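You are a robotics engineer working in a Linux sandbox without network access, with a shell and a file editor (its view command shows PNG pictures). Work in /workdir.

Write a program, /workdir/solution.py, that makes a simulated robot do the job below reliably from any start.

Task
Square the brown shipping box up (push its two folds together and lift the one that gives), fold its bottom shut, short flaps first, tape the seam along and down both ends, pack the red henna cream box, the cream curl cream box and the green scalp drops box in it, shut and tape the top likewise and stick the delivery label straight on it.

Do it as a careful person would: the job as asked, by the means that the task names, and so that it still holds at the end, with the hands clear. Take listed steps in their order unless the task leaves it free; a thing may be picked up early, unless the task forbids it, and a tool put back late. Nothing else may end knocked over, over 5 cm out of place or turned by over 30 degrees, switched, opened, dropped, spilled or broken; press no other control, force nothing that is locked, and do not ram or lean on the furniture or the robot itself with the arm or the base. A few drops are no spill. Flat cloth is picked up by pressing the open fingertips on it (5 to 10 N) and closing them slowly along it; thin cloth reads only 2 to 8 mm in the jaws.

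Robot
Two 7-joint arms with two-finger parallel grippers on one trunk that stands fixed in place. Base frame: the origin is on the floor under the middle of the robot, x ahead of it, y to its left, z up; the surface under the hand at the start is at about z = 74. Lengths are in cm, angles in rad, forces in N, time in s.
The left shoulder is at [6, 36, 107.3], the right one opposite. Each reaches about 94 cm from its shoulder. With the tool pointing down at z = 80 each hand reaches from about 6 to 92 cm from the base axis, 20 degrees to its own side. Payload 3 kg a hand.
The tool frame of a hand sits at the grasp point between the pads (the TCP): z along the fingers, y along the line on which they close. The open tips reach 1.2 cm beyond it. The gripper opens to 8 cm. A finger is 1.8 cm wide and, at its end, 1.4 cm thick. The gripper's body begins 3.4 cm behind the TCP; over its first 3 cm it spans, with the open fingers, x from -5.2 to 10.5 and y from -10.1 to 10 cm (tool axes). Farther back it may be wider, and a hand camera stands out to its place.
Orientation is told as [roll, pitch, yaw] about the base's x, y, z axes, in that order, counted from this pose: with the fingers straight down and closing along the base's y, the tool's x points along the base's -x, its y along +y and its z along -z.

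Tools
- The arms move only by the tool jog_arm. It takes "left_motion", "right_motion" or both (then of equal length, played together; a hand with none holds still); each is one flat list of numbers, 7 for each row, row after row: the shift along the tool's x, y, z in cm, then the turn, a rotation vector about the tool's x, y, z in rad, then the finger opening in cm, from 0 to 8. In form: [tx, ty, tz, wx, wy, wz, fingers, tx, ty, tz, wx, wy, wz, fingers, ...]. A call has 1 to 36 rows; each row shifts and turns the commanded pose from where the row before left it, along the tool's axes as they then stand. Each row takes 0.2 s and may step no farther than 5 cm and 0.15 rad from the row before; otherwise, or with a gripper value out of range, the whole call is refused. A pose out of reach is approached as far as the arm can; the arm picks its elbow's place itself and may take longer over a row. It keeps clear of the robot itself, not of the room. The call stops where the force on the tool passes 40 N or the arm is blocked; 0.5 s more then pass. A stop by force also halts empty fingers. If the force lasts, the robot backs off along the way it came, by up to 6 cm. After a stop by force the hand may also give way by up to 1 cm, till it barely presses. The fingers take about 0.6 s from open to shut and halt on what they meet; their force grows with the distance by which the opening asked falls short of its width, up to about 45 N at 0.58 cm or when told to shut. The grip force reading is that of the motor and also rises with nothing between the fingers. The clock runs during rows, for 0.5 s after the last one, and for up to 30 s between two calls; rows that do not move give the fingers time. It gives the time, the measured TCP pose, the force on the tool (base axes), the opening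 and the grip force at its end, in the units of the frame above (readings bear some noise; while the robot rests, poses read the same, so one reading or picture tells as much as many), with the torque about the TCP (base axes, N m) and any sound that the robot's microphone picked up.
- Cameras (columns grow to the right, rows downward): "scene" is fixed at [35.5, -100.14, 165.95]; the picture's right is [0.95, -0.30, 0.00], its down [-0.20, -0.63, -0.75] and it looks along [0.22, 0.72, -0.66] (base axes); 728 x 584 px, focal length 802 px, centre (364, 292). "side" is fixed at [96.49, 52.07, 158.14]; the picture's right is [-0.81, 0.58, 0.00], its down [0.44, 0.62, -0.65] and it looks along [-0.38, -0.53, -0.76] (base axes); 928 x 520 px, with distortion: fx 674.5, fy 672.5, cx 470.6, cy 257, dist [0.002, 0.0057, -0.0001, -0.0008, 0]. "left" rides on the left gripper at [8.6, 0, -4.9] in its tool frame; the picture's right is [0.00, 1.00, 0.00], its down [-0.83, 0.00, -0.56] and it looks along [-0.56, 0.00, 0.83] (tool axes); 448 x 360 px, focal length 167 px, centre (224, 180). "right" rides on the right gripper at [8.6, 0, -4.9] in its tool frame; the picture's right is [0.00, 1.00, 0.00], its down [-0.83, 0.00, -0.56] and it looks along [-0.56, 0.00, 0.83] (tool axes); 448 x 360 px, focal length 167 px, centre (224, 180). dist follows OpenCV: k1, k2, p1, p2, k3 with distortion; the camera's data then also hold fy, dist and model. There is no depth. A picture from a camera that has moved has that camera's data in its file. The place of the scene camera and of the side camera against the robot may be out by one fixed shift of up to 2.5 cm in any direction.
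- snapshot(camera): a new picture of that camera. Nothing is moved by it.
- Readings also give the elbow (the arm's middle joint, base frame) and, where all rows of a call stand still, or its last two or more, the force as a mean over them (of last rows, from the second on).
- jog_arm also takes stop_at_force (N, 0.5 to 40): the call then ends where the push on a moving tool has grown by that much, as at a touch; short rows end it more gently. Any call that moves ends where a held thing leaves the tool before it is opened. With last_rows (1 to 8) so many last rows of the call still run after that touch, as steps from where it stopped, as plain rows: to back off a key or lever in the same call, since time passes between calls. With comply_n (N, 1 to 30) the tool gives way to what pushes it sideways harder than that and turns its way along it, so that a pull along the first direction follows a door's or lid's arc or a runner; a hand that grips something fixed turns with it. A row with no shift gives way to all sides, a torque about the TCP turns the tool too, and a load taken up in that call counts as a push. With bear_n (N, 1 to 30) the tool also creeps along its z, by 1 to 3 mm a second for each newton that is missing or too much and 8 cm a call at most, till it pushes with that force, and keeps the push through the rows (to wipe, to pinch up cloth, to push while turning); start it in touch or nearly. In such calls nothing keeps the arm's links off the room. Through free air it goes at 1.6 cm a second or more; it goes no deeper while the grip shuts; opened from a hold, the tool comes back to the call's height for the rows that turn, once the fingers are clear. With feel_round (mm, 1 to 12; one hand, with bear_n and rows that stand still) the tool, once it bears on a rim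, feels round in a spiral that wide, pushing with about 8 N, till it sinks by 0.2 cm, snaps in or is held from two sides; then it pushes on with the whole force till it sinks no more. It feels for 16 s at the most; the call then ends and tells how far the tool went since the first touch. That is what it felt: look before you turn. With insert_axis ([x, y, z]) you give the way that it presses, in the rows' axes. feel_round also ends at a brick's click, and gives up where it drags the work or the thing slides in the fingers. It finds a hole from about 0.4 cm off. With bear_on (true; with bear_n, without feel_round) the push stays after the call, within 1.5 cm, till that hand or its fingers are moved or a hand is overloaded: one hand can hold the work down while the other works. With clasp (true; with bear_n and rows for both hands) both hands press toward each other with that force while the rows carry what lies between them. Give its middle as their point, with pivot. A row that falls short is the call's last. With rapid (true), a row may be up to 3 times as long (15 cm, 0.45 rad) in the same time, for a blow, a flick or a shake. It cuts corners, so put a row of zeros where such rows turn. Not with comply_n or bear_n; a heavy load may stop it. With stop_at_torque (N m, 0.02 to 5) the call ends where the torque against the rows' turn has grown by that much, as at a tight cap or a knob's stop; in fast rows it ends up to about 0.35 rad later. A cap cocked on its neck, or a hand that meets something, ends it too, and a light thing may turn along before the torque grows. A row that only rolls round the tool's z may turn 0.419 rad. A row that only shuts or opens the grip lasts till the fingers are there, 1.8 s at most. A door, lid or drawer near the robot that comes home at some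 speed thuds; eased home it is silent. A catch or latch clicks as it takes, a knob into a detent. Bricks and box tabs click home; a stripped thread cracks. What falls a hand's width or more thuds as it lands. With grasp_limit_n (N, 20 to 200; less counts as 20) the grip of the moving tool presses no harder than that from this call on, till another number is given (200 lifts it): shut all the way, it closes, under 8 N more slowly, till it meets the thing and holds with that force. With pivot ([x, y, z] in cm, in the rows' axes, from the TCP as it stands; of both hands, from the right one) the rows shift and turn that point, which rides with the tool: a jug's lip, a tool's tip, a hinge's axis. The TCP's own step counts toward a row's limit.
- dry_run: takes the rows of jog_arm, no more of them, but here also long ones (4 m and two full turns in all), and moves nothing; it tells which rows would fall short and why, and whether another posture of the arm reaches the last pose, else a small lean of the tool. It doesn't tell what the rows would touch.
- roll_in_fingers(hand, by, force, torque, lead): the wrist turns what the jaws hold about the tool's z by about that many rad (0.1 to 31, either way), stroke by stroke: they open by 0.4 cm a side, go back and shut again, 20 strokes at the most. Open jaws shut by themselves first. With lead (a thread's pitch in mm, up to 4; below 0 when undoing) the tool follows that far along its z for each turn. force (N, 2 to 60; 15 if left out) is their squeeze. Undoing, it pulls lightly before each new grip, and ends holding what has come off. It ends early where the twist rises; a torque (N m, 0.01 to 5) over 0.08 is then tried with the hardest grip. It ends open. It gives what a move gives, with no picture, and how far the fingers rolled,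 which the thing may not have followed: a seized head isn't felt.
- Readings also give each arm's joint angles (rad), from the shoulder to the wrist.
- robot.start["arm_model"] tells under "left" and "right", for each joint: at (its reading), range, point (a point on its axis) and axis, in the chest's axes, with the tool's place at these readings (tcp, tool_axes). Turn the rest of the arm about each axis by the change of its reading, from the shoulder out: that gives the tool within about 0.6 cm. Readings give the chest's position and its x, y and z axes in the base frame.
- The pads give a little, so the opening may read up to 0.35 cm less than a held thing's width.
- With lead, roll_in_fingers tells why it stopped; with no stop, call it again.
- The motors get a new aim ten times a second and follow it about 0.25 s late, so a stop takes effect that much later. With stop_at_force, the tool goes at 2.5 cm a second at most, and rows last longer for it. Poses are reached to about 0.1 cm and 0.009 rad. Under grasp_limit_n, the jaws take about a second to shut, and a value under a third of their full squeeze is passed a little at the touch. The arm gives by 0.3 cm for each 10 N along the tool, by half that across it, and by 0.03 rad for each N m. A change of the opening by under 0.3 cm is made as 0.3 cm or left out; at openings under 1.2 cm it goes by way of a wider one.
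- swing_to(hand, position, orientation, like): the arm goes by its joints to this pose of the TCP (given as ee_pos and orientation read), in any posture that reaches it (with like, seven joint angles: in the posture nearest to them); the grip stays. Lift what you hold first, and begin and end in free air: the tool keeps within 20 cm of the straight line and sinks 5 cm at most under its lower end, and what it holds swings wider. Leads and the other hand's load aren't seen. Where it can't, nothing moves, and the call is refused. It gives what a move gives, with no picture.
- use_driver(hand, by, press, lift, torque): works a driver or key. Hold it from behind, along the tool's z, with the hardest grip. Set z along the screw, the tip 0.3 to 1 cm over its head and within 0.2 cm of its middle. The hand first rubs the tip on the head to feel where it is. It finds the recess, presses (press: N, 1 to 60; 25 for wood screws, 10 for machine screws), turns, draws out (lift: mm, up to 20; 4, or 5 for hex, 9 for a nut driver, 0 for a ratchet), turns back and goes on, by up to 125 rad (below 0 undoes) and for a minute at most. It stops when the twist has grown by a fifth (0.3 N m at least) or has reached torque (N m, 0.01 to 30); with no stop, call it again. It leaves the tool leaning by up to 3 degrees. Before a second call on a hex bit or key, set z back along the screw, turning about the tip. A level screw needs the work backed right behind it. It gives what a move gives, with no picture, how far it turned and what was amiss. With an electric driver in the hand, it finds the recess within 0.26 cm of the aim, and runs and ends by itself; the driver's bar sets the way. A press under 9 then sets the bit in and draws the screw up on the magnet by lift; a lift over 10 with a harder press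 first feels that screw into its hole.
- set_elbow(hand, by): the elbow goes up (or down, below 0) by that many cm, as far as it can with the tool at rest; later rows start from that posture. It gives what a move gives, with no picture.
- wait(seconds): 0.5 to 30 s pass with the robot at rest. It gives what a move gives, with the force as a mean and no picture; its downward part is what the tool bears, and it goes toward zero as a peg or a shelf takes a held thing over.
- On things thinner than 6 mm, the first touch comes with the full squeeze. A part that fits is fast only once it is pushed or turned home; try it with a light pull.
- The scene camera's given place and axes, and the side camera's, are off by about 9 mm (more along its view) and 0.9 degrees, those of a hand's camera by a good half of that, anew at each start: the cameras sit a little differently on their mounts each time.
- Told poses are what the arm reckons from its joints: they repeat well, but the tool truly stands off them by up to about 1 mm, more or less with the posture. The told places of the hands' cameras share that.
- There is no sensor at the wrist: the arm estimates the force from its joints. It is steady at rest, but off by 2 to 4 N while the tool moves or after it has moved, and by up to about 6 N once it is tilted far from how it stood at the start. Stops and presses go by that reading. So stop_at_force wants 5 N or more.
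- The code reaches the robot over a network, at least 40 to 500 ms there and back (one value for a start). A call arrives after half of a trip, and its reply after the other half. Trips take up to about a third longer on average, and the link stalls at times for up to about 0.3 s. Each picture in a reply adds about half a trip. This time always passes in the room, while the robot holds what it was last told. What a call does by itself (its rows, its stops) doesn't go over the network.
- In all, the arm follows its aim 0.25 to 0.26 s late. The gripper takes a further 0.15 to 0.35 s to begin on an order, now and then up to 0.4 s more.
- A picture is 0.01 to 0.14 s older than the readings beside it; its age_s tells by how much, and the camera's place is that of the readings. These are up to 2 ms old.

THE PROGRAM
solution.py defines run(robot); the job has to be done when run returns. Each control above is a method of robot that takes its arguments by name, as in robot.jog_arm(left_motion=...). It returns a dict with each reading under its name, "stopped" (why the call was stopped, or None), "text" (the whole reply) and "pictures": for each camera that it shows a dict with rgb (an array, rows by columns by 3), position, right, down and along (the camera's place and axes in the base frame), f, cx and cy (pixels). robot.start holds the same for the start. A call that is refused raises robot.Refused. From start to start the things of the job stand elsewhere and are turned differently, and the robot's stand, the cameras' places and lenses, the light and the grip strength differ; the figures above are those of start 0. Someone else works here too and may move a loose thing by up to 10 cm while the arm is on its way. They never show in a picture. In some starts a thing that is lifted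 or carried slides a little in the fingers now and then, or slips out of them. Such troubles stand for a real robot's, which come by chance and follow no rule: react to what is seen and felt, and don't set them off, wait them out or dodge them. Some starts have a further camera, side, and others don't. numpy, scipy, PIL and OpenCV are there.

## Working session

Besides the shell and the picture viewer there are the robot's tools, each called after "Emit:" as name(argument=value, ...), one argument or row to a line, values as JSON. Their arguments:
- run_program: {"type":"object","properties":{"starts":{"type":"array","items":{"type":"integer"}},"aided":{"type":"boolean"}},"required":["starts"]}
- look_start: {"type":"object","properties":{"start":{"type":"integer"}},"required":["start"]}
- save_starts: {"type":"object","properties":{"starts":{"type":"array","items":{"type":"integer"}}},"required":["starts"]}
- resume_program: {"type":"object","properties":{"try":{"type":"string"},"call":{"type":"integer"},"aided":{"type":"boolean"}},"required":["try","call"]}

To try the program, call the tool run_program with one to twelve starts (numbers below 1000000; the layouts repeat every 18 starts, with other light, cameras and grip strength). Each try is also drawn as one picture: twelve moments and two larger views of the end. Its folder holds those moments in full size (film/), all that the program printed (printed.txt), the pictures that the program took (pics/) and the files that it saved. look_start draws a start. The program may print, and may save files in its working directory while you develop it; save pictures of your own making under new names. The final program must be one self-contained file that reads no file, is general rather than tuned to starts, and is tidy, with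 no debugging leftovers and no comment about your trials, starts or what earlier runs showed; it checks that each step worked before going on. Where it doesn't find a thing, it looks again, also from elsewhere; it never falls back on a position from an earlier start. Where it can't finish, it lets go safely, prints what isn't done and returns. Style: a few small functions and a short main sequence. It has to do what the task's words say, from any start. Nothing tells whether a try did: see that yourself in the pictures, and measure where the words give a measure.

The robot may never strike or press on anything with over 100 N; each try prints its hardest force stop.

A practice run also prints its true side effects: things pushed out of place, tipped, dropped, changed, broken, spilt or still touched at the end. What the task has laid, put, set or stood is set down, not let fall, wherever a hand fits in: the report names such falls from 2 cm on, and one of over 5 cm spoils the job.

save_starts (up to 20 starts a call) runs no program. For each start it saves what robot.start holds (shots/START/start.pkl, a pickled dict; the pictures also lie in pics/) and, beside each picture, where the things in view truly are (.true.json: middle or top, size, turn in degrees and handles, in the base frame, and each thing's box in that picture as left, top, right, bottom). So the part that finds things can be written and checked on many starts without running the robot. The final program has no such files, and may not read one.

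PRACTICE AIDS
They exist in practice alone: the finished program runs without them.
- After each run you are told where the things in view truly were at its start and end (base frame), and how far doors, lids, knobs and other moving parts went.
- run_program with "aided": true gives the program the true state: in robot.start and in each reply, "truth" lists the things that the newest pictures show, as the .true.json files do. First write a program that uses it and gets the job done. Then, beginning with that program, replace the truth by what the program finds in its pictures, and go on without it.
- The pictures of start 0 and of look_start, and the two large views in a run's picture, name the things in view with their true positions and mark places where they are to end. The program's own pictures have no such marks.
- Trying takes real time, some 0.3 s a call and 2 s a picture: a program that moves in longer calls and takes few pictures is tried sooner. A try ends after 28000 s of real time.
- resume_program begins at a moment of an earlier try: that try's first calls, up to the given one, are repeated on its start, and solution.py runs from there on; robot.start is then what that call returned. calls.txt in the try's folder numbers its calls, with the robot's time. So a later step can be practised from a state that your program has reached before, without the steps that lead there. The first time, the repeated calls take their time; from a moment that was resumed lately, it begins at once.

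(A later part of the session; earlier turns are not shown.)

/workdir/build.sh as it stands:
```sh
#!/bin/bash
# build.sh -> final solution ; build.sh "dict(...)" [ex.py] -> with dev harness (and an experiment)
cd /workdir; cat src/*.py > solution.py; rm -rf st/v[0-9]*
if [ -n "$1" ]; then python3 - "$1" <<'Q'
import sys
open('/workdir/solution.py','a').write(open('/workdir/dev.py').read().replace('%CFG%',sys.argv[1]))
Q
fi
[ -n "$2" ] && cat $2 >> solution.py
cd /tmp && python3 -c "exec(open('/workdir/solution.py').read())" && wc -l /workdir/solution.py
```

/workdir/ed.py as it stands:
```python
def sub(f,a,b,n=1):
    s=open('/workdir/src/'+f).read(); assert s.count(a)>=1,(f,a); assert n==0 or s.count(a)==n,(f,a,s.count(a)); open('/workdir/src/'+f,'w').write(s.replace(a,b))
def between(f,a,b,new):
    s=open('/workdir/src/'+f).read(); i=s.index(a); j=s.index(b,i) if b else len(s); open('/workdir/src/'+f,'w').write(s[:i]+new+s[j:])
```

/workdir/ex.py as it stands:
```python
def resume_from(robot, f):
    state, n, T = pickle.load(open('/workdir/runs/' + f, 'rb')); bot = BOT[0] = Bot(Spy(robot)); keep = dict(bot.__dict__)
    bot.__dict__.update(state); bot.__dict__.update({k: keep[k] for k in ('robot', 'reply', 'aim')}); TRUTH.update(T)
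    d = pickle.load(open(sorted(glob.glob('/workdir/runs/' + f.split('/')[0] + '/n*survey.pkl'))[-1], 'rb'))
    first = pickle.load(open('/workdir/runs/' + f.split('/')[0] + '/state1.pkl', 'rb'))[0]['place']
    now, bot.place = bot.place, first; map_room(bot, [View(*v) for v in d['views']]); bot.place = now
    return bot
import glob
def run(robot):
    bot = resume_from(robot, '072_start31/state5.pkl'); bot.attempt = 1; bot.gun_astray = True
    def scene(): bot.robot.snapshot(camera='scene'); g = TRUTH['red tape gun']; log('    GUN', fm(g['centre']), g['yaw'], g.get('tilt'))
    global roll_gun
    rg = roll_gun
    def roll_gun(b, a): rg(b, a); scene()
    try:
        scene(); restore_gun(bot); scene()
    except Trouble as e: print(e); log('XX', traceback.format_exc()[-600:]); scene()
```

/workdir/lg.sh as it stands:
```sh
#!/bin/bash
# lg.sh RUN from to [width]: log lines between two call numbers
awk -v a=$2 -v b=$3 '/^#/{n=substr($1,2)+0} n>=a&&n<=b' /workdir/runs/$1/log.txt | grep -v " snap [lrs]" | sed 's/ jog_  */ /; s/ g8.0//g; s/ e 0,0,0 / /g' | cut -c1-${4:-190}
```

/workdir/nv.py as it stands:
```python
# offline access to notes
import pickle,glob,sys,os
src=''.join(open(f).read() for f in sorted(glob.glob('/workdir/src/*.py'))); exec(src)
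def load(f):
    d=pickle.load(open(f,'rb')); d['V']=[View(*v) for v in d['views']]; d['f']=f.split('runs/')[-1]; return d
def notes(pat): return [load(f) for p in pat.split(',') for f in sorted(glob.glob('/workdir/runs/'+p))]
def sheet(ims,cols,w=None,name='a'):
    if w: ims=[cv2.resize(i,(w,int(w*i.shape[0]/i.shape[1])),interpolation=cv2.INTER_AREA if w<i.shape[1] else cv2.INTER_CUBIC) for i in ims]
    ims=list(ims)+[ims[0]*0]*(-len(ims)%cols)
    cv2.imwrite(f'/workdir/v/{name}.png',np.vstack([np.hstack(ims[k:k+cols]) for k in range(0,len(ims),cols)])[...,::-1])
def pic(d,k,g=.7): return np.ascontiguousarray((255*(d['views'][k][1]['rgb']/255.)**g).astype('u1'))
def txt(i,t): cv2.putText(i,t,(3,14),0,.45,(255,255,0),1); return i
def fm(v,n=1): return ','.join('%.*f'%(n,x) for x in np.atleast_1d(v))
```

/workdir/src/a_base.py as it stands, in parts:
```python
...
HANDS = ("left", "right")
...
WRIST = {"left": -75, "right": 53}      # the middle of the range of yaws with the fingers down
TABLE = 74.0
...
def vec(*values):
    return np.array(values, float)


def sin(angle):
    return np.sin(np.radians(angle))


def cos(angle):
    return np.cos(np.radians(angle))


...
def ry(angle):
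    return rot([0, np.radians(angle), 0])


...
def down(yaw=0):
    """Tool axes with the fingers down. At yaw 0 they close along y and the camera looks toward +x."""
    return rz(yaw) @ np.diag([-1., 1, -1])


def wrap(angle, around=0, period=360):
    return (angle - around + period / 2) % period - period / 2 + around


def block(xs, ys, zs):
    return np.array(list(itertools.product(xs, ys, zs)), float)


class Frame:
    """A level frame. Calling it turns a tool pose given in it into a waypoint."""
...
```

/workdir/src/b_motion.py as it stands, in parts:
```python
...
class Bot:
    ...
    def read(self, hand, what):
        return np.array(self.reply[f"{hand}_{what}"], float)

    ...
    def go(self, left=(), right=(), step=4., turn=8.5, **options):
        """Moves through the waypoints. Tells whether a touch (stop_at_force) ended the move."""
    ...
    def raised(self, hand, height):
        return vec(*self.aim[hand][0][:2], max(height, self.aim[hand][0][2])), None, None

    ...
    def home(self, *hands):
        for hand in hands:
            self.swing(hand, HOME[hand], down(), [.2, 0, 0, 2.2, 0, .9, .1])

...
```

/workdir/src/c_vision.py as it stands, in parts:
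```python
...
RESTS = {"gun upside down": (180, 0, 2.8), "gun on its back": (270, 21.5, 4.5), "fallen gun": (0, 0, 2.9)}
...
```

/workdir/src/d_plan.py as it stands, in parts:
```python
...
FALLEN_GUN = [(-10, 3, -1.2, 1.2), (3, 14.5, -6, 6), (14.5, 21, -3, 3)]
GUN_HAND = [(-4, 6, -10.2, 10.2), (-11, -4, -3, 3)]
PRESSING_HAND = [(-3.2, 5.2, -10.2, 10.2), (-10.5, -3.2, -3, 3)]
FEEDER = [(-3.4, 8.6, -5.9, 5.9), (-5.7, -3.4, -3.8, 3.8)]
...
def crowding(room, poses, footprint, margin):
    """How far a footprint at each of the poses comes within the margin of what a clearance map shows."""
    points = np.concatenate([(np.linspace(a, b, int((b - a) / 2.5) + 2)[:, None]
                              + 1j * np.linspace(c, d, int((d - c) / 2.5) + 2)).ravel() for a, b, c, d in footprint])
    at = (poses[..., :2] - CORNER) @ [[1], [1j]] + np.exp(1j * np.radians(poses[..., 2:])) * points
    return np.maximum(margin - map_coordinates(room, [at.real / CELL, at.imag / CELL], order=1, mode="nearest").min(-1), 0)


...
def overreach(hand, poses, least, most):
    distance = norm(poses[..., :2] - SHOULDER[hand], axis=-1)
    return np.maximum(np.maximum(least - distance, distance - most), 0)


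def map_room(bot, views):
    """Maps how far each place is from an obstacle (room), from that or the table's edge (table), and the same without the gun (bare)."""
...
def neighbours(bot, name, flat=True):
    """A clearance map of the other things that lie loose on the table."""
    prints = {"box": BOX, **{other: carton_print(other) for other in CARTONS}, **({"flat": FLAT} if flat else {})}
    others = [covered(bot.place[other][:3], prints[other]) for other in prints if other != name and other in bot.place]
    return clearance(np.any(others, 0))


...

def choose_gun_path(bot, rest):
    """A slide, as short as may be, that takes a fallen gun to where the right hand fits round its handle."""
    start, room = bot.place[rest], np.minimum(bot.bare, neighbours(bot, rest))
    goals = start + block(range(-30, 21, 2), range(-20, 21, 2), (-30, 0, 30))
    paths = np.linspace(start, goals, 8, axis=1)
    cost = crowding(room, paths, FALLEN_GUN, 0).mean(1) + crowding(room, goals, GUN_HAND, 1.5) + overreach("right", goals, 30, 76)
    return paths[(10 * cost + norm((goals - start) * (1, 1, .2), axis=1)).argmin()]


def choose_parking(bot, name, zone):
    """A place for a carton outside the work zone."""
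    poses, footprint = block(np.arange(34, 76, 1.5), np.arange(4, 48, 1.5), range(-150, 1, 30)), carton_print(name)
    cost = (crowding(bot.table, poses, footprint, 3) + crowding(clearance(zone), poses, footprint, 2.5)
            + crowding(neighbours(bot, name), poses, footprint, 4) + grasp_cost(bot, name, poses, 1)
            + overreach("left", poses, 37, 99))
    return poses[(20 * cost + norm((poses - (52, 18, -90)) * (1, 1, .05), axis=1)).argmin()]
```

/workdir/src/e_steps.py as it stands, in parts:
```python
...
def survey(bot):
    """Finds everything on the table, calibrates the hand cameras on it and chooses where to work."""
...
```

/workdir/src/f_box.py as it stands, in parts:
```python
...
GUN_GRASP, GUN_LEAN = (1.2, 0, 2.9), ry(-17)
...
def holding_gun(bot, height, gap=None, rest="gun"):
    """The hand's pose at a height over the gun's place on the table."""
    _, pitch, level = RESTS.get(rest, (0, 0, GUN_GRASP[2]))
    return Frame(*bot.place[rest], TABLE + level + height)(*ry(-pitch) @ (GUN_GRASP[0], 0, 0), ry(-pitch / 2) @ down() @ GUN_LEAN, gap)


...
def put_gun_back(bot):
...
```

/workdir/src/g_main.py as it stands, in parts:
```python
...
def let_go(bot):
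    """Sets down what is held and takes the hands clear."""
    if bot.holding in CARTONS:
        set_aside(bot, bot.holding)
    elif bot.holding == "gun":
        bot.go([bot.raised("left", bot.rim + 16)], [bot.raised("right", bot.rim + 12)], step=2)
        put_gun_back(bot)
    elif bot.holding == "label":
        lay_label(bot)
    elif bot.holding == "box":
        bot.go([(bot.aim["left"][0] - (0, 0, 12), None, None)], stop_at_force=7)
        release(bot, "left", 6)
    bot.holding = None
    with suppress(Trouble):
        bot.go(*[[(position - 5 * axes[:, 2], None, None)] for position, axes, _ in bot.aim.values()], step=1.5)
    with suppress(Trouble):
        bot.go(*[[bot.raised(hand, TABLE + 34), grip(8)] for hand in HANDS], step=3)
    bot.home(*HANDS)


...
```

View /workdir/v/a.png

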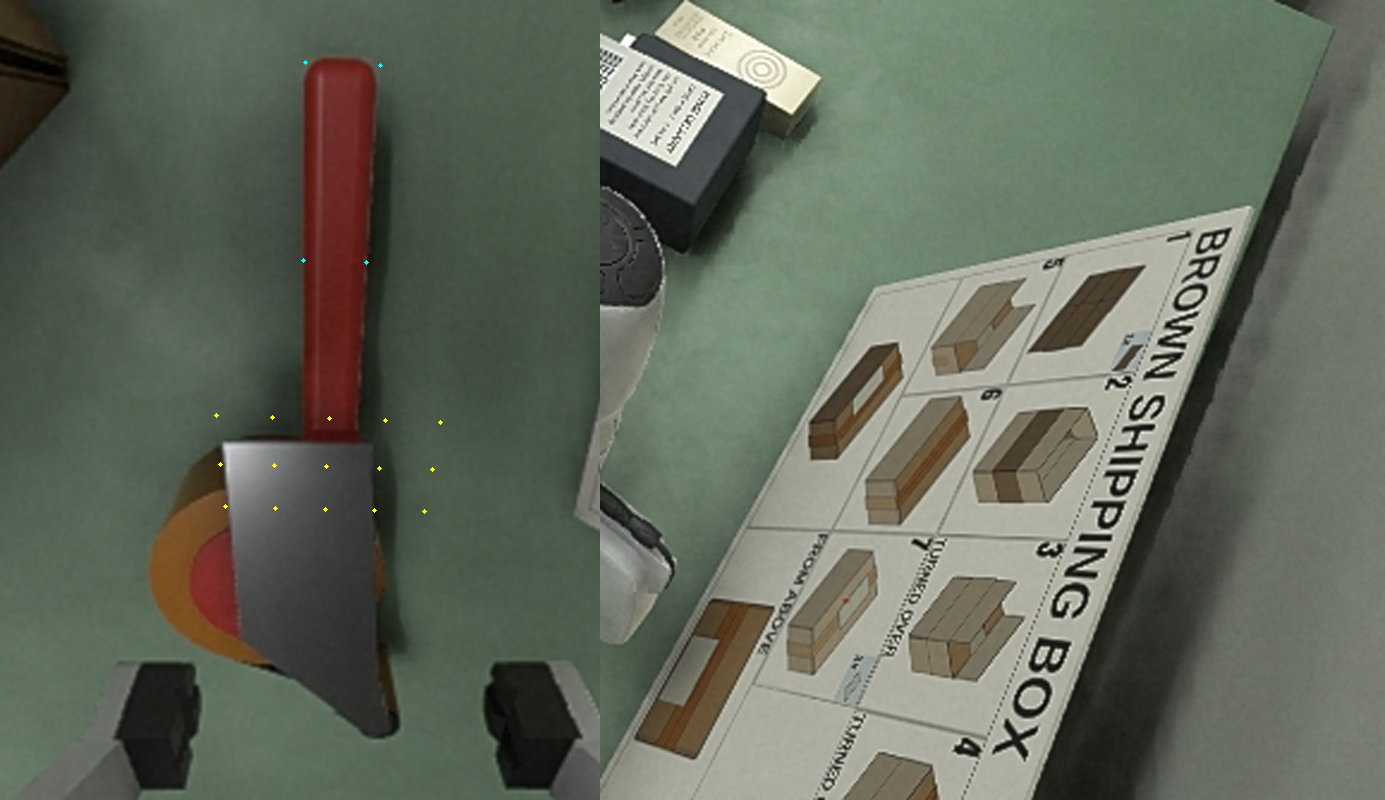

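```bash
cd /workdir; cat > t.py <<'E'
exec(open('ed.py').read())
sub('f_box.py','''    _, pitch, level = RESTS.get(rest, (0, 0, GUN_GRASP[2]))
    return Frame(*bot.place[rest], TABLE + level + height)(*ry(-pitch) @ (GUN_GRASP[0], 0, 0), ry(-pitch / 2) @ down() @ GUN_LEAN, gap)''',
'''    rolled, pitch, level = RESTS.get(rest, (0, 0, GUN_GRASP[2]))
    along = -.4 if rolled else GUN_GRASP[0]                 # unless the gun's plate is underneath, the fingers pass behind it
    return Frame(*bot.place[rest], TABLE + level + height)(*ry(-pitch) @ (along, 0, 0), ry(-pitch / 2) @ down() @ GUN_LEAN, gap)''')
E
python3 t.py; ./build.sh "dict()" ex.py
```

```text
1496 /workdir/solution.py
```

Emit:
resume_program(
  try="072_start31",
  call=168,
  aided=true,
)

```text
start 31: the program ran to its end; ended at 389 s after 41 calls; force stops 0; side effects: order carton front bottom is still touched; picture: runs/080_start31/film.png
truly, at the start (base frame, cm): brown shipping box middle [59.2, -21.8, 74.2], turned -1.0 degrees; red henna cream box middle [48.0, 1.5, 75.8], turned 91.0 degrees; brown shipping box inside top [59.1, -26.3, 82.8], turned -1.0 degrees; cream curl cream box middle [72.3, 10.1, 75.9], turned -93.0 degrees; green scalp drops box middle [49.9, 19.4, 75.8], turned -23.0 degrees; delivery label middle [68.7, -0.5, 81.5], turned -88.0 degrees; brown shipping box left bottom flap middle [55.6, -30.8, 74.9], turned to 0.0 degrees (shut 90.0, open 0.0); brown shipping box front bottom flap middle [59.1, -31.2, 74.2], turned to 0.0 degrees (shut 90.0, open 0.0); brown shipping box left wall middle [55.7, -21.8, 74.9], turned to 2.0 degrees (shut 90.0, open 0.0); brown shipping box left top flap middle [55.8, -12.8, 74.9], turned to 0.0 degrees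 (shut 90.0, open 0.0); brown shipping box front top flap middle [59.3, -12.5, 74.2], turned to 0.0 degrees (shut 90.0, open 0.0); label feeder middle [71.3, -0.4, 77.7], turned -88.0 degrees; brown shipping box back bottom flap middle [76.1, -31.4, 75.2], turned to 0.0 degrees (shut 90.0, open 0.0); brown shipping box back wall middle [76.2, -22.0, 75.2], turned to 178.0 degrees (shut 90.0, open 0.0); brown shipping box back top flap middle [76.3, -12.7, 75.2], turned to 0.0 degrees (shut 90.0, open 0.0)
truly, at the end (base frame, cm): brown shipping box middle [60.6, -29.2, 87.6], turned 31.0 degrees; red henna cream box middle [61.1, 19.0, 75.8], turned -30.0 degrees; brown shipping box inside top [56.2, -21.7, 92.1], turned 31.0 degrees; cream curl cream box middle [72.3, 10.1, 75.9], turned -93.0 degrees; green scalp drops box middle [49.9, 19.4, 75.8], turned -23.0 degrees; delivery label middle [68.7, -0.5, 81.5], turned -88.0 degrees; red tape gun middle [76.4, -38.5, 76.9], turned -95.0 degrees; brown shipping box front top flap middle [60.5, -29.0, 78.3], turned to 3.1 degrees (shut 90.0, open 0.0); brown shipping box right top flap middle [67.0, -15.4, 78.7], turned to -0.0 degrees (shut 90.0, open 0.0); brown shipping box right wall middle [67.0, -15.4, 87.6], turned to 87.7 degrees (shut 90.0, open 0.0); shipping box leaflet middle [100.4, -21.3, 87.3], turned -89.0 degrees; brown shipping box right bottom flap middle [63.2, -17.4, 92.2], turned to 91.7 degrees (shut 90.0, open 0.0); brown shipping box front bottom flap middle [58.5, -25.5, 92.7], turned to 90.3 degrees (shut 90.0, open 0.0); brown shipping box back wall middle [52.4, -13.9, 87.6], turned to 92.3 degrees (shut 90.0, open 0.0); brown shipping box back bottom flap middle [54.6, -17.7, 92.7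], turned to 90.3 degrees (shut 90.0, open 0.0); label feeder middle [71.3, -0.4, 77.7], turned -88.0 degrees
truly, parts that move: brown shipping box left bottom flap turns from 90 (shut) to 0 (open) degrees: 0 at the start, 0 to 90.4 on the way, 90.4 at the end; brown shipping box front bottom flap turns from 90 (shut) to 0 (open) degrees: 0 at the start, 0 to 90.3 on the way, 90.3 at the end; brown shipping box left wall turns from 90 (shut) to 0 (open) degrees: 2 at the start, 2 to 87.7 on the way, 87.7 at the end; brown shipping box left top flap turns from 90 (shut) to 0 (open) degrees: 0 at the start, 0 to 0 on the way, 0 at the end; brown shipping box front top flap turns from 90 (shut) to 0 (open) degrees: 0 at the start, 0 to 3.1 on the way, 3.1 at the end; brown shipping box back bottom flap turns from 90 (shut) to 0 (open) degrees: 0 at the start, 0 to 90.3 on the way, 90.3 at the end; brown shipping box back wall turns from 90 (shut) to 0 (open) degrees: 178 at the start, 92.3 to 178 on the way, 92.3 at the end; brown shipping box back top flap turns from 90 (shut) to 0 (open) degrees: 0 at the start, 0 to 1.5 on the way, 1.5 at the end
the fingers did not pass the tape gun's handle
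```

```bash
cd /workdir; ./lg.sh 080_start31 39 999 200 | grep -v "    fit \|tour:" | tail -70
```

```text
#39 take_gun:1062 |r 79.3,-29.5,88.2 e 0.1,-0.2,-0.1 F 2,0,0 g4.5
#40 take_gun:1064 |r 79.8,-32.0,80.2 e 0.9,0.8,3.4 F 2,0,0 g4.5 !! the right forearm leant on something, up to 46 N hardest press of base, trunk or arm so far: 45 N stopped in row 3 (right hand): the 
XX Traceback (most recent call last):
  File "solution.py", line 1495, in run
    scene(); restore_gun(bot); scene()
             ~~~~~~~~~~~^^^^^
  File "solution.py", line 1128, in restore_gun
    take_gun(bot, rest)
    ~~~~~~~~^^^^^^^^^^^
  File "solution.py", line 1065, in take_gun
    raise Trouble("the fingers did not pass the tape gun's handle")
<run_path>.Trouble: the fingers did not pass the tape gun's handle

    GUN 76.4,-38.5,76.9 -95.0 180
```

```bash
cd /workdir; ls runs | tail -2; cat > t.py <<'E'
exec(open('ed.py').read())
between('d_plan.py','def choose_gun_path','def choose_parking','''def choose_gun_path(bot, rest):
    """A slide, as short as may be, that takes a fallen gun to where the right arm has room to grip it."""
    start, others = bot.place[rest], neighbours(bot, rest)
    goals, room = start + block(range(-30, 21, 2), range(-24, 21, 2), range(-60, 61, 30)), np.minimum(bot.bare, others)
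    wrists = np.c_[goals[:, :2] - 7 * np.c_[cos(goals[:, 2]), sin(goals[:, 2])], np.zeros(len(goals))]
    paths = np.linspace(start, goals, 8, axis=1)
    cost = (crowding(room, paths, FALLEN_GUN, 0).mean(1) + crowding(room, goals, GUN_HAND, 1.5) + crowding(others, wrists, FOREARM, 2)
            + overreach("right", goals, 30, 76))
    return paths[(10 * cost + norm((goals - start) * (1, 1, .2), axis=1)).argmin()]


''')
sub('d_plan.py','PRESSING_HAND = ','FOREARM = [(-20, 7, -7, 7)]\nPRESSING_HAND = ')
E
grep -c FOREARM src/d_plan.py; python3 t.py; cat > t.py <<'E'
exec(open('nv.py').read())
class B: pass
bot=B(); bot.__dict__.update(pickle.load(open('runs/072_start31/state5.pkl','rb'))[0])
d=load(sorted(glob.glob('runs/072_start31/n*survey.pkl'))[-1]); now,bot.place=bot.place,pickle.load(open('runs/072_start31/state1.pkl','rb'))[0]['place']
map_room(bot,d['V']); bot.place=now; print({k:fm(v) for k,v in now.items()})
import time
for p in [(84,-33.6,-95),(60,-50,0),(55,-45,100),(70,-60,170),(45,-45,-120),(75,-45,40)]:
    bot.place['gun upside down']=vec(*p); t=time.time(); print(p,fm(choose_gun_path(bot,'gun upside down')[-1]),round(time.time()-t,1))
E
python3 t.py; ./build.sh "dict()" ex.py
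```

```text
079_start31
080_start31
0
{'green': '49.9,19.3,66.7', 'cream': '72.2,10.0,-3.5', 'red': '61.1,18.9,-120.3', 'label': '68.6,-0.6,2.3', 'gun': '66.8,-63.8,3.4', 'box': '45.8,-19.1,-27.7,1.9,90.0,90.3,47.3,46.0'}
(84, -33.6, -95) 78.0,-39.6,-95.0 0.2
(60, -50, 0) 60.0,-50.0,0.0 0.1
(55, -45, 100) 57.0,-49.0,40.0 0.1
(70, -60, 170) 70.0,-60.0,170.0 0.1
(45, -45, -120) 45.0,-49.0,-120.0 0.1
(75, -45, 40) 71.0,-45.0,40.0 0.1
1499 /workdir/solution.py
```

```bash
cd /workdir; cat > t.py <<'E'
exec(open('ed.py').read())
sub('d_plan.py','''            + overreach("right", goals, 30, 76))
''','''            + overreach("right", goals, 30, 76) + np.maximum(abs(wrap(goals[:, 2] - WRIST["right"])) - 130, 0) / 20)
''')
E
python3 t.py; sed -i "s/bot.gun_astray = True$/bot.gun_astray = True; bot.place['box'][:] = 56, -21.5, 31, 2, 90, 90, 90, 90/" ex.py; ./build.sh "dict()" ex.py
```

```text
1499 /workdir/solution.py
```

Emit:
resume_program(
  try="072_start31",
  call=168,
  aided=true,
)

```text
start 31: the program ran to its end; ended at 538 s after 122 calls; force stops 0; side effects: none; picture: runs/081_start31/film.png
truly, at the start (base frame, cm): brown shipping box middle [59.2, -21.8, 74.2], turned -1.0 degrees; red henna cream box middle [48.0, 1.5, 75.8], turned 91.0 degrees; brown shipping box inside top [59.1, -26.3, 82.8], turned -1.0 degrees; cream curl cream box middle [72.3, 10.1, 75.9], turned -93.0 degrees; green scalp drops box middle [49.9, 19.4, 75.8], turned -23.0 degrees; delivery label middle [68.7, -0.5, 81.5], turned -88.0 degrees; brown shipping box left bottom flap middle [55.6, -30.8, 74.9], turned to 0.0 degrees (shut 90.0, open 0.0); brown shipping box front bottom flap middle [59.1, -31.2, 74.2], turned to 0.0 degrees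 (shut 90.0, open 0.0); brown shipping box left wall middle [55.7, -21.8, 74.9], turned to 2.0 degrees (shut 90.0, open 0.0); brown shipping box left top flap middle [55.8, -12.8, 74.9], turned to 0.0 degrees (shut 90.0, open 0.0); brown shipping box front top flap middle [59.3, -12.5, 74.2], turned to 0.0 degrees (shut 90.0, open 0.0); label feeder middle [71.3, -0.4, 77.7], turned -88.0 degrees; brown shipping box back bottom flap middle [76.1, -31.4, 75.2], turned to 0.0 degrees (shut 90.0, open 0.0); brown shipping box back wall middle [76.2, -22.0, 75.2], turned to 178.0 degrees (shut 90.0, open 0.0); brown shipping box back top flap middle [76.3, -12.7, 75.2], turned to 0.0 degrees (shut 90.0, open 0.0)
truly, at the end (base frame, cm): brown shipping box middle [60.5, -28.9, 87.6], turned 31.0 degrees; red henna cream box middle [61.1, 19.0, 75.8], turned -30.0 degrees; brown shipping box inside top [56.1, -21.4, 92.1], turned 31.0 degrees; cream curl cream box middle [72.3, 10.1, 75.9], turned -93.0 degrees; green scalp drops box middle [49.9, 19.4, 75.8], turned -23.0 degrees; delivery label middle [68.7, -0.5, 81.5], turned -88.0 degrees; red tape gun middle [71.9, -62.0, 76.9], turned 3.0 degrees; brown shipping box back wall middle [52.3, -13.6, 87.6], turned to 92.3 degrees (shut 90.0, open 0.0); brown shipping box back bottom flap middle [54.5, -17.4, 92.7], turned to 90.3 degrees (shut 90.0, open 0.0); brown shipping box right bottom flap middle [63.1, -17.1, 92.2], turned to 91.7 degrees (shut 90.0, open 0.0); brown shipping box right wall middle [66.9, -15.1, 87.6], turned to 87.7 degrees (shut 90.0, open 0.0); label feeder middle [71.3, -0.4, 77.7], turned -88.0 degrees; brown shipping box back top flap middle [52.3, -13.7, 78.3], turned to 1.5 degrees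 (shut 90.0, open 0.0); brown shipping box front bottom flap middle [58.3, -25.2, 92.7], turned to 90.3 degrees (shut 90.0, open 0.0); brown shipping box left bottom flap middle [49.7, -25.4, 92.3], turned to 90.4 degrees (shut 90.0, open 0.0); brown shipping box right top flap middle [66.9, -15.1, 78.7], turned to -0.0 degrees (shut 90.0, open 0.0)
truly, parts that move: brown shipping box left bottom flap turns from 90 (shut) to 0 (open) degrees: 0 at the start, 0 to 90.4 on the way, 90.4 at the end; brown shipping box front bottom flap turns from 90 (shut) to 0 (open) degrees: 0 at the start, 0 to 90.3 on the way, 90.3 at the end; brown shipping box left wall turns from 90 (shut) to 0 (open) degrees: 2 at the start, 2 to 87.7 on the way, 87.7 at the end; brown shipping box left top flap turns from 90 (shut) to 0 (open) degrees: 0 at the start, 0 to 0 on the way, 0 at the end; brown shipping box front top flap turns from 90 (shut) to 0 (open) degrees: 0 at the start, 0 to 1.3 on the way, 1.3 at the end; brown shipping box back bottom flap turns from 90 (shut) to 0 (open) degrees: 0 at the start, 0 to 90.3 on the way, 90.3 at the end; brown shipping box back wall turns from 90 (shut) to 0 (open) degrees: 178 at the start, 92.3 to 178 on the way, 92.3 at the end; brown shipping box back top flap turns from 90 (shut) to 0 (open) degrees: 0 at the start, 0 to 1.5 on the way, 1.5 at the end
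```

```bash
cd /workdir; ./lg.sh 081_start31 23 999 170 | grep -v "    fit \|tour:\|find_fallen\|close_in" | tail -70
```

```text
#28 slide:775 |r 80.8,-42.5,81.2 e 0.1,-0.1,0 F -1,-1,1 g2.0
#29 slide:776 |r 80.9,-42.4,81.0 e 0.1,-0.1,1.1 F -1,0,1 g2.0 !! stopped in row 9 (right hand): F changed by as much as was asked
#30 slide:778 |r 80.9,-42.4,81.0 e 0.1,0,0 F -3,1,9 g2.0
#31 slide:781 |r 81.7,-56.8,81.0 e 0.2,0,0 F -2,4,10 g2.0
#32 slide:783 |r 81.5,-56.8,102.3 e 0,0.1,-0.7 F 0,0,0 g2.0
#39 take_gun:1065 |r 78.9,-43.5,88.3 e 0,-0.2,0.1 F 0,-1,0 g4.5
#40 take_gun:1067 |r 80.4,-46.5,76.8 e 0,-0.1,0 F 0,0,0 g4.5
#41 take_gun:1069 |r 80.3,-46.5,76.8 e 0,-0.1,0 F 0,-1,0 g2.2/26
#42 take_gun:1074 |r 80.4,-46.5,103.9 e 0,-0.1,-0.1 F 0,0,-6 g2.2/26 T0.15 H -4.82,-1.81,3.32 t150
#43 take_gun:1075 |r 58.0,-52.0,104.0 F -1,1,-4 g2.2/26 T0.12 H -4.72,-1.77,3.36 t149
#44 roll_gun:1118 |r 48.0,-50.0,87.0 F -2,-1,-4 g2.2/26 T0.27 H -4.76,-1.77,3.29 t99
#45 roll_gun:1119 |r 48.0,-50.1,83.2 e 0,-0.1,2.7 F -1,-2,-3 g2.2/26 T-0.07 !! stopped in row 2 (right hand): F changed by as much as was asked H -4.76,-1.73,3.39 t99
#46 roll_gun:1120 |r 48.0,-50.1,83.1 F -2,-2,1
#47 roll_gun:1121 |r 48.2,-47.9,108.0 e 0.2,0.1,0 F 1,-1,-1
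    GUN 49.4,-49.6,78.9 25.0 90
    rest gun on its back 0.6470588235294118 44.6,-52.1,25.6
    rest gun on its back 0.6640625 44.6,-52.1,25.5
#75 take_gun:1065 |r 39.2,-54.6,89.0 e 0.1,0.1,0 F -2,0,0 g6.0
#76 take_gun:1067 |r 44.2,-52.3,78.3 F -3,-2,1 g6.0
#77 take_gun:1069 |r 44.2,-52.3,78.3 e 0,0,-0.1 F -4,-2,1 g3.4/26
#78 take_gun:1074 |r 44.5,-52.1,104.0 e 0.3,0.1,0 F -2,-1,-6 g3.4/25 T0.09 H -4.42,0.03,3.89 t90
#79 take_gun:1075 |r 58.2,-51.8,103.8 e 0.2,0.2,-0.2 F -2,-1,-4 g3.4/25 T-0.03 H -4.39,-0.05,3.99 t90
#80 roll_gun:1118 |r 48.2,-50.0,86.9 e 0.2,0,-0.1 F -2,-1,-4 g3.4/25 T0.09 H -4.39,0.03,3.91 t46
#81 roll_gun:1119 |r 48.1,-50.0,83.9 e 0.1,0,3.4 F -2,-2,-2 g3.4/25 T0.23 !! stopped in row 2 (right hand): F changed by as much as was asked H -4.48,-0.03,3.93 t45
#82 roll_gun:1120 |r 48.1,-50.0,83.9 F -2,-1,-1
#83 roll_gun:1121 |r 48.2,-47.9,108.0 e 0.2,0.1,0 F 1,-0,-1
    GUN 51.9,-48.4,76.9 7.0 0
    rest fallen gun 0.7505668934240363 47.1,-50.7,7.4
    rest fallen gun 0.7938931297709924 47.0,-50.7,7.3
#111 take_gun:1065 |r 44.7,-51.1,88.5 e 0.1,0,0.1 F -1,0,0 g4.5
#112 take_gun:1067 |r 48.2,-50.7,76.9 e 0.1,-0.1,0 F -1,-1,1 g4.5
#113 take_gun:1069 |r 48.1,-50.7,76.9 e 0,-0.1,0 F -2,-2,1 g2.2/26
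#114 take_gun:1074 |r 48.3,-50.5,104.0 e 0.2,0.1,0 F -1,0,-5 g2.2/26 T-0.02 H -3.97,1.72,0.01 t0
#115 take_gun:1075 |r 58.2,-51.9,104.0 e 0.2,0.1,0 F -2,1,-3 g2.2/26 T0.04 H -4.03,1.64,0.03 t0
#116 put_gun_back:1079 |r 68.0,-63.9,88.9 e 0.1,-0.1,0 F -2,-1,-5 g2.2/26 T0.15 H -3.95,1.64,-0.03 t0
#117 put_gun_back:1080 |r 68.0,-63.9,78.4 e 0,-0.1,0 F -1,0,-4 g2.2/26 T-0.08 H -4.01,1.64,-0.02 t0
#118 put_gun_back:1081 |r 67.9,-63.9,76.9 e 0,-0.1,0 F -1,0,-4 g2.2/26 T-0.08 H -3.98,1.66,0.01 t0
#119 put_gun_back:1082 |r 68.0,-63.9,76.9 e 0,-0.1,0 F -3,0,1 g4.5
#120 put_gun_back:1083 |r 68.2,-63.8,95.9 e 0.2,0,-0.1 F 0,-1,0 g4.5
    GUN 71.9,-62.0,76.9 3.0 0
```

```bash
cd /workdir; cp -r src bak/src_081; sed -n '236,300p' runs/072_start42/log.txt | grep -v " snap [lrs]" | grep -v "tour:632 jog.*F.*|r.*F [-0-9,]* g8.0$" | cut -c1-330 | sed 's/ jog_  */ /; s/ g8.0//g' | tail -32
```

```text
#194 tour:632 |l 48.0,25.0,114.0 e 0,0,0 F 1,0,0 |r 48.0,-48.1,114.0 e 0,-0.1,0 F 2,0,-3 || W=88 B 59.6,-23.0,87.6 y30 t90
    fit gun 77.6,-30.9,-154.2 q0.69 err -0.27,-0.02,-0.17 t0.1
    fit gun 77.6,-30.9,-154.2 q0.69 err -0.27,-0.02,-0.17 t0.1
#209 watch:690 |l 55.9,7.9,107.1 e -0.1,-0.1,-0.1 F 0,0,0 |r 58.1,-33.1,107.1 e 0.1,-0.1,0 F 2,2,-4
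#210 watch:691 |l 52.4,5.8,111.1 e -0.1,0,-0.1 F 0,2,0 |r 52.6,-37.3,111.2 e 0.1,-0.1,0 F 1,0,-1
    box 92.65 55.6,-15.4,29.9,3.0,90.2,89.7,90.0,90.5 q0.78 err 0.1,0,-0.1,1.2
#213 tape:1072 swin  |l 48.0,25.1,108.0 e  F 0,-1,2 || W=88 B 59.6,-23.0,87.6 y30 t90
#214 tape:1072 swin  |r 48.0,-48.0,108.0 e  F 2,3,0
#215 close_in:717 |r 48.0,-48.0,108.0 e 0,0,0 F 2,3,0
#216 close_in:720 |r 76.5,-31.4,99.1 e 0,0,0.2 F 1,1,-1 g6.0
    fit gun 77.7,-30.8,-154.3 q0.87 err -0.17,0.10,-0.31 t0.0
#218 close_in:720 |r 76.7,-31.3,90.1 e 0.1,0,0.2 F 1,1,-1 g6.0
    fit gun 77.7,-30.6,-154.0 q0.73 err -0.14,0.23,-0.02 t0.0
#220 take_gun:1021 |r 76.8,-31.1,80.5 e 0.1,0,0.1 F 5,0,-1 g4.5
#222 take_gun:1023 |r 76.8,-31.1,77.1 e 0.1,0.1,0.2 F 2,-1,1 g4.5
#223 take_gun:1025 |r 76.8,-31.1,77.1 e 0.1,0.1,0.2 F 1,1,0 g2.2/32
#224 take_gun:1029 |r 76.8,-31.1,88.1 e 0.1,0,0.1 F 2,1,-6 g2.2/32 T-0.19 H -4.28,1.81,0.13 t0
#226 run_gun:1047 |l 46.4,13.5,107.6 e -1.4,33.4,7.9 F 1,0,0 q0.3,-0.3,0.2,2.4,0,1.0,0.7 E5,35,140 |r 71.6,-36.8,92.4 e 13.6,15.2,-11.6 F 3,0,-6 g2.2/32 q-0.9,1.4,1.6,1.6,-1.6,1.9,-3.6 E32,-55,112 T-0.12 !! right hand out of reach, approached as far as the arm can: row 6 (row 6: joint 7 at its end (1 is at the shoulde
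XX go:167 <- run_gun:1047 <- tape:1074 Trouble('a pose is out of reach')
#228 let_go:1213 |l 46.4,13.6,107.7 e 0,0.1,-0.9 F 0,0,-1 q0.3,-0.3,0.2,2.4,0,1.0,0.7 E5,35,140 |r 71.7,-36.8,93.3 e 0,0,-11.4 F 1,0,-7 g2.2/32 q-0.9,1.4,1.6,1.6,-1.5,1.9,-3.6 E32,-54,113 T-0.03 !! right hand out of reach, approached as far as the arm can: row 1 (row 1: joint 7 at its end (1 is at the shoulder); short
#229 let_go:1213 |l 46.4,13.6,107.8 e 0,0,-0.8 F 0,0,0 q0.3,-0.3,0.2,2.4,0,1.0,0.7 E5,35,140 |r 71.6,-36.8,94.2 e 0,0,-10.5 F 1,0,-7 g2.2/32 q-0.9,1.4,1.6,1.5,-1.5,1.9,-3.6 E32,-54,113 T-0.06 !! right hand out of reach, approached as far as the arm can: row 1 (row 1: joint 7 at its end (1 is at the shoulder); short by
#230 tour:632 |l 46.5,14.4,108.3 e -1.5,-10.6,-5.7 F -1,-1,0 q0.3,-0.3,0.2,2.4,0,1.0,0.6 E4,35,140 |r 71.6,-36.8,94.3 e 23.6,11.2,-19.7 F 0,1,-2 q-0.9,1.4,1.6,1.6,-1.5,1.9,-3.6 E32,-54,114 T-0.24 !! right hand out of reach, approached as far as the arm can: row 1 (row 1: joint 7 at its end (1 is at the shoulder);
XX go:167 <- tour:632 <- find_again:678 <- tape:1070 Trouble('a pose is out of reach')
#232 let_go:1213 |l 46.5,14.4,108.3 e 0,0,-0.3 F -1,-1,0 q0.3,-0.3,0.2,2.4,0,1.0,0.6 E4,35,140 |r 71.6,-37.0,95.2 e -0.1,-0.2,-9.5 F 2,0,-2 q-0.9,1.4,1.6,1.5,-1.5,1.9,-3.6 E32,-54,114 T-0.16 !! right hand out of reach, approached as far as the arm can: row 1 (row 1: joint 7 at its end (1 is at the shoulder); shor
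#233 let_go:1213 |l 46.5,14.4,108.4 e 0,0,-0.2 F 0,0,0 q0.3,-0.3,0.2,2.4,0,1.0,0.6 E4,35,140 |r 71.5,-37.1,96.2 e 0,-0.1,-8.5 F 2,3,-1 q-0.9,1.4,1.6,1.5,-1.5,1.9,-3.6 E32,-54,114 T-0.21 !! right hand out of reach, approached as far as the arm can: row 1 (row 1: joint 7 at its end (1 is at the shoulder); short by 
#234 tour:632 |l 46.6,15.1,108.8 e -1.4,-9.9,-5.2 F 1,-2,0 q0.3,-0.3,0.2,2.4,0,1.1,0.6 E4,35,140 |r 71.6,-37.1,96.2 e 23.6,10.9,-17.8 F 2,2,-1 q-0.9,1.4,1.6,1.5,-1.5,1.9,-3.6 E32,-54,114 T-0.21 !! right hand out of reach, approached as far as the arm can: row 1 (row 1: joint 7 at its end (1 is at the shoulder); s
XX go:167 <- tour:632 <- find_again:678 <- tape:1070 Trouble('a pose is out of reach')
#236 let_go:1213 |l 46.6,15.1,108.8 e 0,0,0 F 1,-2,0 q0.3,-0.3,0.2,2.4,0,1.1,0.6 E4,35,140 |r 71.5,-37.2,97.0 e -0.1,-0.1,-7.7 F 1,0,-3 q-0.9,1.4,1.7,1.5,-1.5,1.9,-3.6 E32,-54,114 T-0.10 !! right hand out of reach, approached as far as the arm can: row 1 (row 1: joint 7 at its end (1 is at the shoulder); short by
#237 let_go:1213 |l 46.6,15.1,108.8 e 0,0,0 F 1,-1,0 q0.3,-0.3,0.2,2.4,0,1.1,0.6 E4,35,140 |r 71.5,-37.3,98.8 e 0,-0.1,-5.9 F 1,2,-2 q-0.9,1.4,1.7,1.5,-1.5,1.9,-3.6 E32,-54,115 T-0.08 !! right hand out of reach, approached as far as the arm can: row 2 (row 2: joint 7 at its end (1 is at the shoulder); short by 2.
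#238 tour:632 |l 46.6,15.7,109.2 e -1.4,-9.3,-4.8 F 0,0,0 q0.3,-0.3,0.2,2.4,0,1.1,0.6 E4,35,140 |r 71.5,-37.3,98.8 e 23.5,10.7,-15.2 F 1,2,-3 q-0.9,1.4,1.7,1.5,-1.5,1.9,-3.6 E32,-54,115 T-0.12 !! right hand out of reach, approached as far as the arm can: row 1 (row 1: joint 7 at its end (1 is at the shoulder); sh
XX go:167 <- tour:632 <- find_again:678 <- tape:1070 Trouble('a pose is out of reach')
#240 let_go:1213 |l 46.7,15.7,109.1 e 0,0,0 F 0,0,0 q0.3,-0.3,0.2,2.4,0,1.1,0.6 E4,35,140 |r 71.4,-37.3,99.8 e -0.1,0,-4.9 F 0,1,-2 q-0.9,1.4,1.7,1.5,-1.5,2.0,-3.6 E32,-54,114 T-0.11 !! right hand out of reach, approached as far as the arm can: row 1 (row 1: joint 7 at its end (1 is at the shoulder); short by 1.0
```

```bash
cd /workdir; cat > t.py <<'E'
exec(open('ed.py').read())
sub('g_main.py','''        bot.go([bot.raised("left", bot.rim + 16)], [bot.raised("right", bot.rim + 12)], step=2)
        put_gun_back(bot)''','''        with suppress(Trouble):
            bot.go([bot.raised("left", bot.rim + 16)], [(bot.aim["right"][0] + (0, 0, 9), None, None)], step=2)
        bot.home(*HANDS)
        put_gun_back(bot)''')
E
python3 t.py; cat > t.py <<'E'
exec(open('nv.py').read())
D=notes('072_start32/n*_held*,072_start44/n*_held*,072_start38/n*_held*,072_start39/n*_held*')
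full=dict(red='red henna cream box', cream='cream curl cream box', green='green scalp drops box')
ims=[]
for d in D:
    n=d['tag'][5:]; p,A=d['pose']['left']; t=d['truth'][full[n]]
    o=(vec(*t['centre'])-p)@A
    print(d['f'],fm(o,2),t.get('tilt'),t['n']-d['n'],fm(p))
    if p[2]>95: ims.append(txt(pic(d,0),d['f'][4:]+' '+fm(o)))
sheet(ims[:12],4,336)
E
python3 t.py
```

```text
072_start32/n026_held_cream.pkl 2.80,0.02,1.05 0 0 45.2,-5.7,88.0
072_start32/n043_held_red.pkl 2.68,-0.05,0.86 0 0 67.6,-9.7,88.0
072_start32/n215_held_green.pkl 2.58,-0.01,1.35 0 0 44.6,13.8,88.1
072_start32/n218_held_green.pkl 2.65,-0.14,1.35 0 0 50.3,-21.4,99.3
072_start32/n241_held_cream.pkl 2.61,0.04,1.47 0 0 59.2,18.3,88.1
072_start32/n244_held_cream.pkl 2.66,-0.02,1.46 0 0 50.2,-21.3,99.4
072_start32/n267_held_red.pkl 2.85,0.08,1.46 0 0 39.0,20.6,88.2
072_start32/n270_held_red.pkl 2.86,0.00,1.47 0 0 49.9,-21.4,99.2
072_start44/n026_held_green.pkl 2.89,0.09,0.90 0 0 60.4,9.8,88.0
072_start44/n043_held_cream.pkl 2.73,0.12,1.03 0 0 65.9,-1.2,88.0
072_start44/n076_held_cream.pkl 2.77,0.03,0.98 0 0 61.4,1.6,87.9
072_start44/n272_held_green.pkl 2.80,0.03,1.33 1 0 51.7,16.8,88.0
072_start44/n275_held_green.pkl 2.89,0.03,1.25 1 0 54.2,-17.5,99.3
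072_start44/n298_held_cream.pkl 2.83,0.04,1.41 0 0 42.8,14.8,88.0
072_start44/n301_held_cream.pkl 2.81,0.07,1.73 4 0 54.2,-17.4,99.2
072_start44/n324_held_red.pkl 2.56,0.04,1.38 0 0 80.0,14.8,88.0
072_start44/n327_held_red.pkl 2.66,0.06,1.32 0 0 53.8,-17.3,99.2
072_start38/n026_held_red.pkl 2.68,-0.01,0.94 0 0 58.6,2.5,88.0
072_start38/n199_held_green.pkl 2.86,-0.08,1.23 0 0 67.8,21.8,87.9
072_start38/n202_held_green.pkl 2.83,-0.06,1.35 0 0 53.9,-17.4,99.2
072_start38/n228_held_cream.pkl 2.70,0.03,1.48 0 0 44.7,29.1,88.1
072_start38/n231_held_cream.pkl 2.67,0.01,1.49 0 0 53.8,-17.3,99.3
072_start38/n254_held_red.pkl 2.76,-0.04,1.25 0 0 56.4,24.3,88.0
072_start38/n257_held_red.pkl 2.77,-0.04,1.19 0 0 53.5,-16.9,99.2
072_start39/n026_held_cream.pkl 2.67,-0.03,1.10 0 0 49.3,11.9,88.1
072_start39/n043_held_green.pkl 2.68,0.04,1.01 0 0 69.0,10.8,88.1
072_start39/n060_held_red.pkl 2.66,-0.04,1.00 0 0 61.1,2.2,88.1
072_start39/n241_held_green.pkl 2.57,0.04,1.23 0 0 60.9,15.0,88.0
072_start39/n244_held_green.pkl 2.43,-0.08,1.24 0 0 51.7,-13.9,99.0
072_start39/n267_held_cream.pkl 2.63,-0.04,1.41 0 0 51.9,18.0,88.0
072_start39/n270_held_cream.pkl 2.64,0.03,1.41 0 0 51.6,-13.9,99.1
072_start39/n293_held_red.pkl 2.61,0.05,1.39 0 0 43.0,19.6,88.1
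072_start39/n296_held_red.pkl 2.71,-0.02,1.42 0 0 51.3,-13.6,99.3
```

View /workdir/v/a.png

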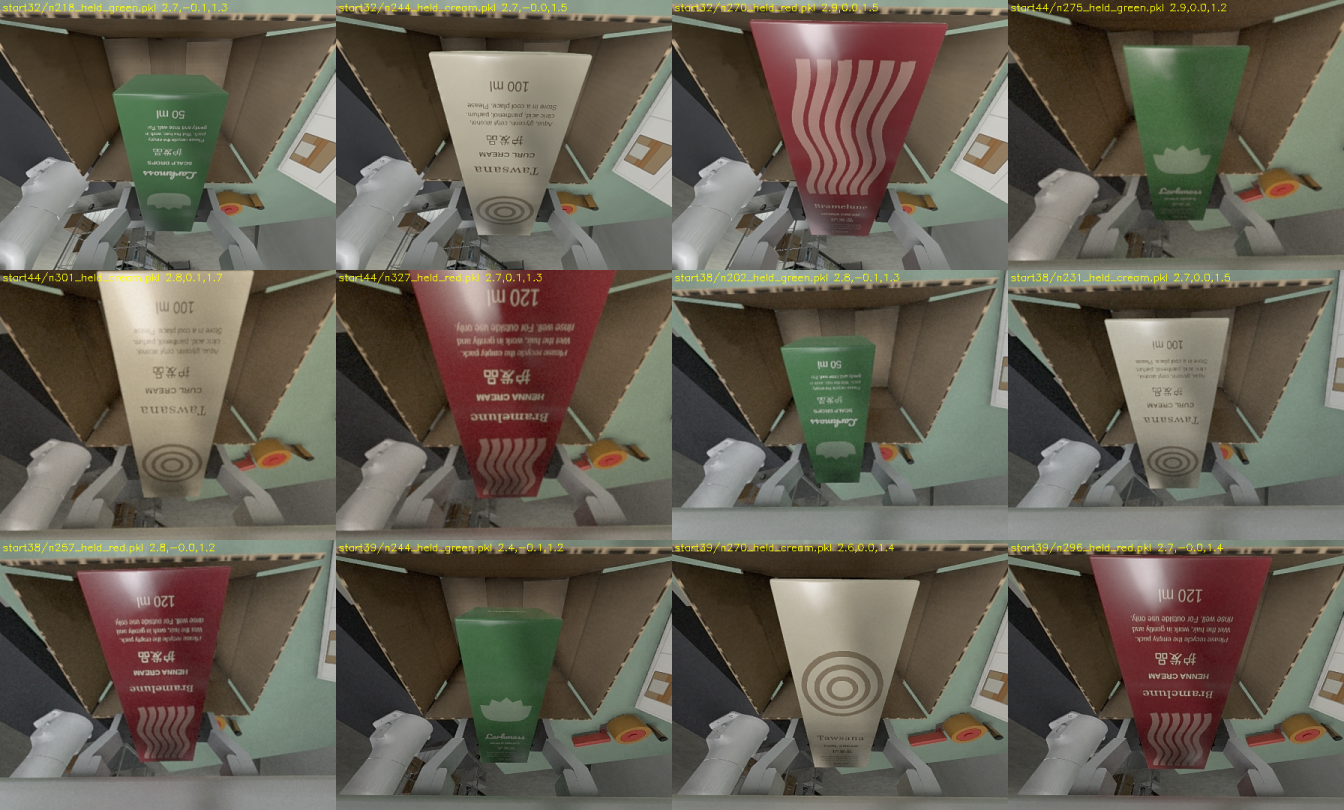

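```bash
cd /workdir; for r in 063_start1 063_start14 063_start8 072_start44; do echo $r; grep -B9 "slipped" runs/$r/log.txt | grep -v " snap [lrs]" | cut -c1-200 | sed 's/ jog_  */ /; s/ g8.0//g; s/ || .*//'; done; echo; grep -h "    fit \(red\|green\|cream\|gun\|flat\|label\)" runs/07[12]*/log.txt | awk '{print $2,$4}' | awk '{q=substr($2,2); if (q<0.5) c[$1]++; n[$1]++} END{for(k in n) print k,c[k],n[k]}'
```

```text
063_start1
    fit red 52.0,25.0,0.3 q1.00 err 0.08,-0.04,0.29 t0.0
#380 close_in:681 |l 54.6,25.0,84.7 e -0.1,0,0.1 F 2,0,0 g6.9
    fit red 52.0,25.0,0.1 q0.78 err 0.12,0.04,0.14 t0.0
#382 pick:729 |l 54.6,25.1,79.8 e -0.1,0,0.2 F 0,3,-2 g6.9
#383 pick:730 |l 54.6,25.1,77.3 e -0.1,0,0.2 F 0,2,-1 g6.9
#384 pick:732 |l 54.6,25.1,77.3 e -0.1,0,0.2 F 0,2,-1 g5.0
#385 pick:736 |l 54.6,25.1,88.2 e -0.1,0,0.2 F 1,0,-1 g4.5 !! stopped in row 5 (left hand): the held thing left the tool H -0.3,0.9,12.4 t0
XX go:161 <- pick:736 <- pack_carton:1096 <- <lambda>:1197 Trouble('the red slipped out of the hand')
063_start14
    fit red 64.9,-9.7,1.7 q1.00 err -0.10,0.04,-0.28 t0.0
#36 close_in:681 |l 62.2,-9.8,84.2 e 0,-0.1,0 F -1,-0,1 g7.0
    fit red 64.8,-9.7,1.8 q0.71 err -0.16,-0.01,-0.15 t0.0
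#38 pick:729 |l 62.2,-9.8,79.7 e 0,0,0 F -0,1,1 g7.0
#39 pick:730 |l 62.3,-9.8,76.7 e 0.1,0,0 F -1,0,1 g7.0
#40 pick:732 |l 62.3,-9.8,76.7 e 0.1,0,0 F -2,1,3 g5.0
#41 pick:736 |l 62.2,-9.8,87.2 e 0,0,-0.8 F 0,-0,0 g1.8 !! stopped in row 5 (left hand): the held thing left the tool H 2.5,0.1,11.4 t0
XX go:161 <- pick:736 <- make_room:767 Trouble('the red slipped out of the hand')
063_start8
    fit red 77.5,14.8,-2.4 q1.00 err -0.04,-0.10,-0.37 t0.0
#356 close_in:681 |l 79.9,14.6,84.7 e -0.2,-0.1,0.1 F 0,0,-3 g6.9
    fit red 77.5,14.8,-2.4 q0.99 err 0,-0.11,-0.39 t0.0
#358 pick:729 |l 80.1,14.6,79.7 e -0.1,-0.1,0.1 F 1,0,-1 g6.9
#359 pick:730 |l 80.0,14.6,77.2 e -0.1,-0.1,0.1 F -1,-1,-2 g6.9
#360 pick:732 |l 80.0,14.6,77.2 e -0.1,-0.1,0.1 F -2,-1,-2 g5.0
#361 pick:736 |l 80.0,14.6,85.5 e -0.2,-0.1,-2.5 F -1,-0,-1 g3.2 !! stopped in row 4 (left hand): the held thing left the tool H 2.5,0,9.7 t0
XX go:161 <- pick:736 <- pack_carton:1096 <- <lambda>:1197 Trouble('the red slipped out of the hand')
072_start44
    fit cream 63.4,-0.5,-15.3 q0.99 err 0.01,-0.27,-0.33 t0.0
#39 pick:768 |l 65.9,-1.3,79.8 e -0.1,-0.1,0 F 0,-2,1 g6.2
#40 pick:769 |l 65.9,-1.3,76.9 e -0.1,-0.1,0 F -2,-2,1 g6.2
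#41 pick:771 |l 65.9,-1.3,76.9 e -0.1,-0.1,0 F -2,-2,1 g4.5/17
#42 pick:775 |l 65.9,-1.2,88.0 e -0.1,-0.1,0 F -1,-1,-1 g4.5/17 H 2.7,0.1,1.0 t0
#44 set_aside:788 |l 65.9,-1.3,88.0 e -0.1,-0.1,0 F -1,-2,-1 g4.5/17 H 2.7,0,1.0 t0
#45 set_aside:789 |l 57.6,4.5,88.0 e 14.6,-10.4,8.6 F 0,-1,0 g2.2 !! heard: thud stopped in row 4 (left hand): the held thing left the tool H -2.0,-0.1,12.1 t0
XX go:161 <- set_aside:789 <- make_room:808 Trouble('the cream slipped out of the hand')

gun 29 69
flat 10 66
red 5 42
cream 6 43
label 23 47
green 4 33
```

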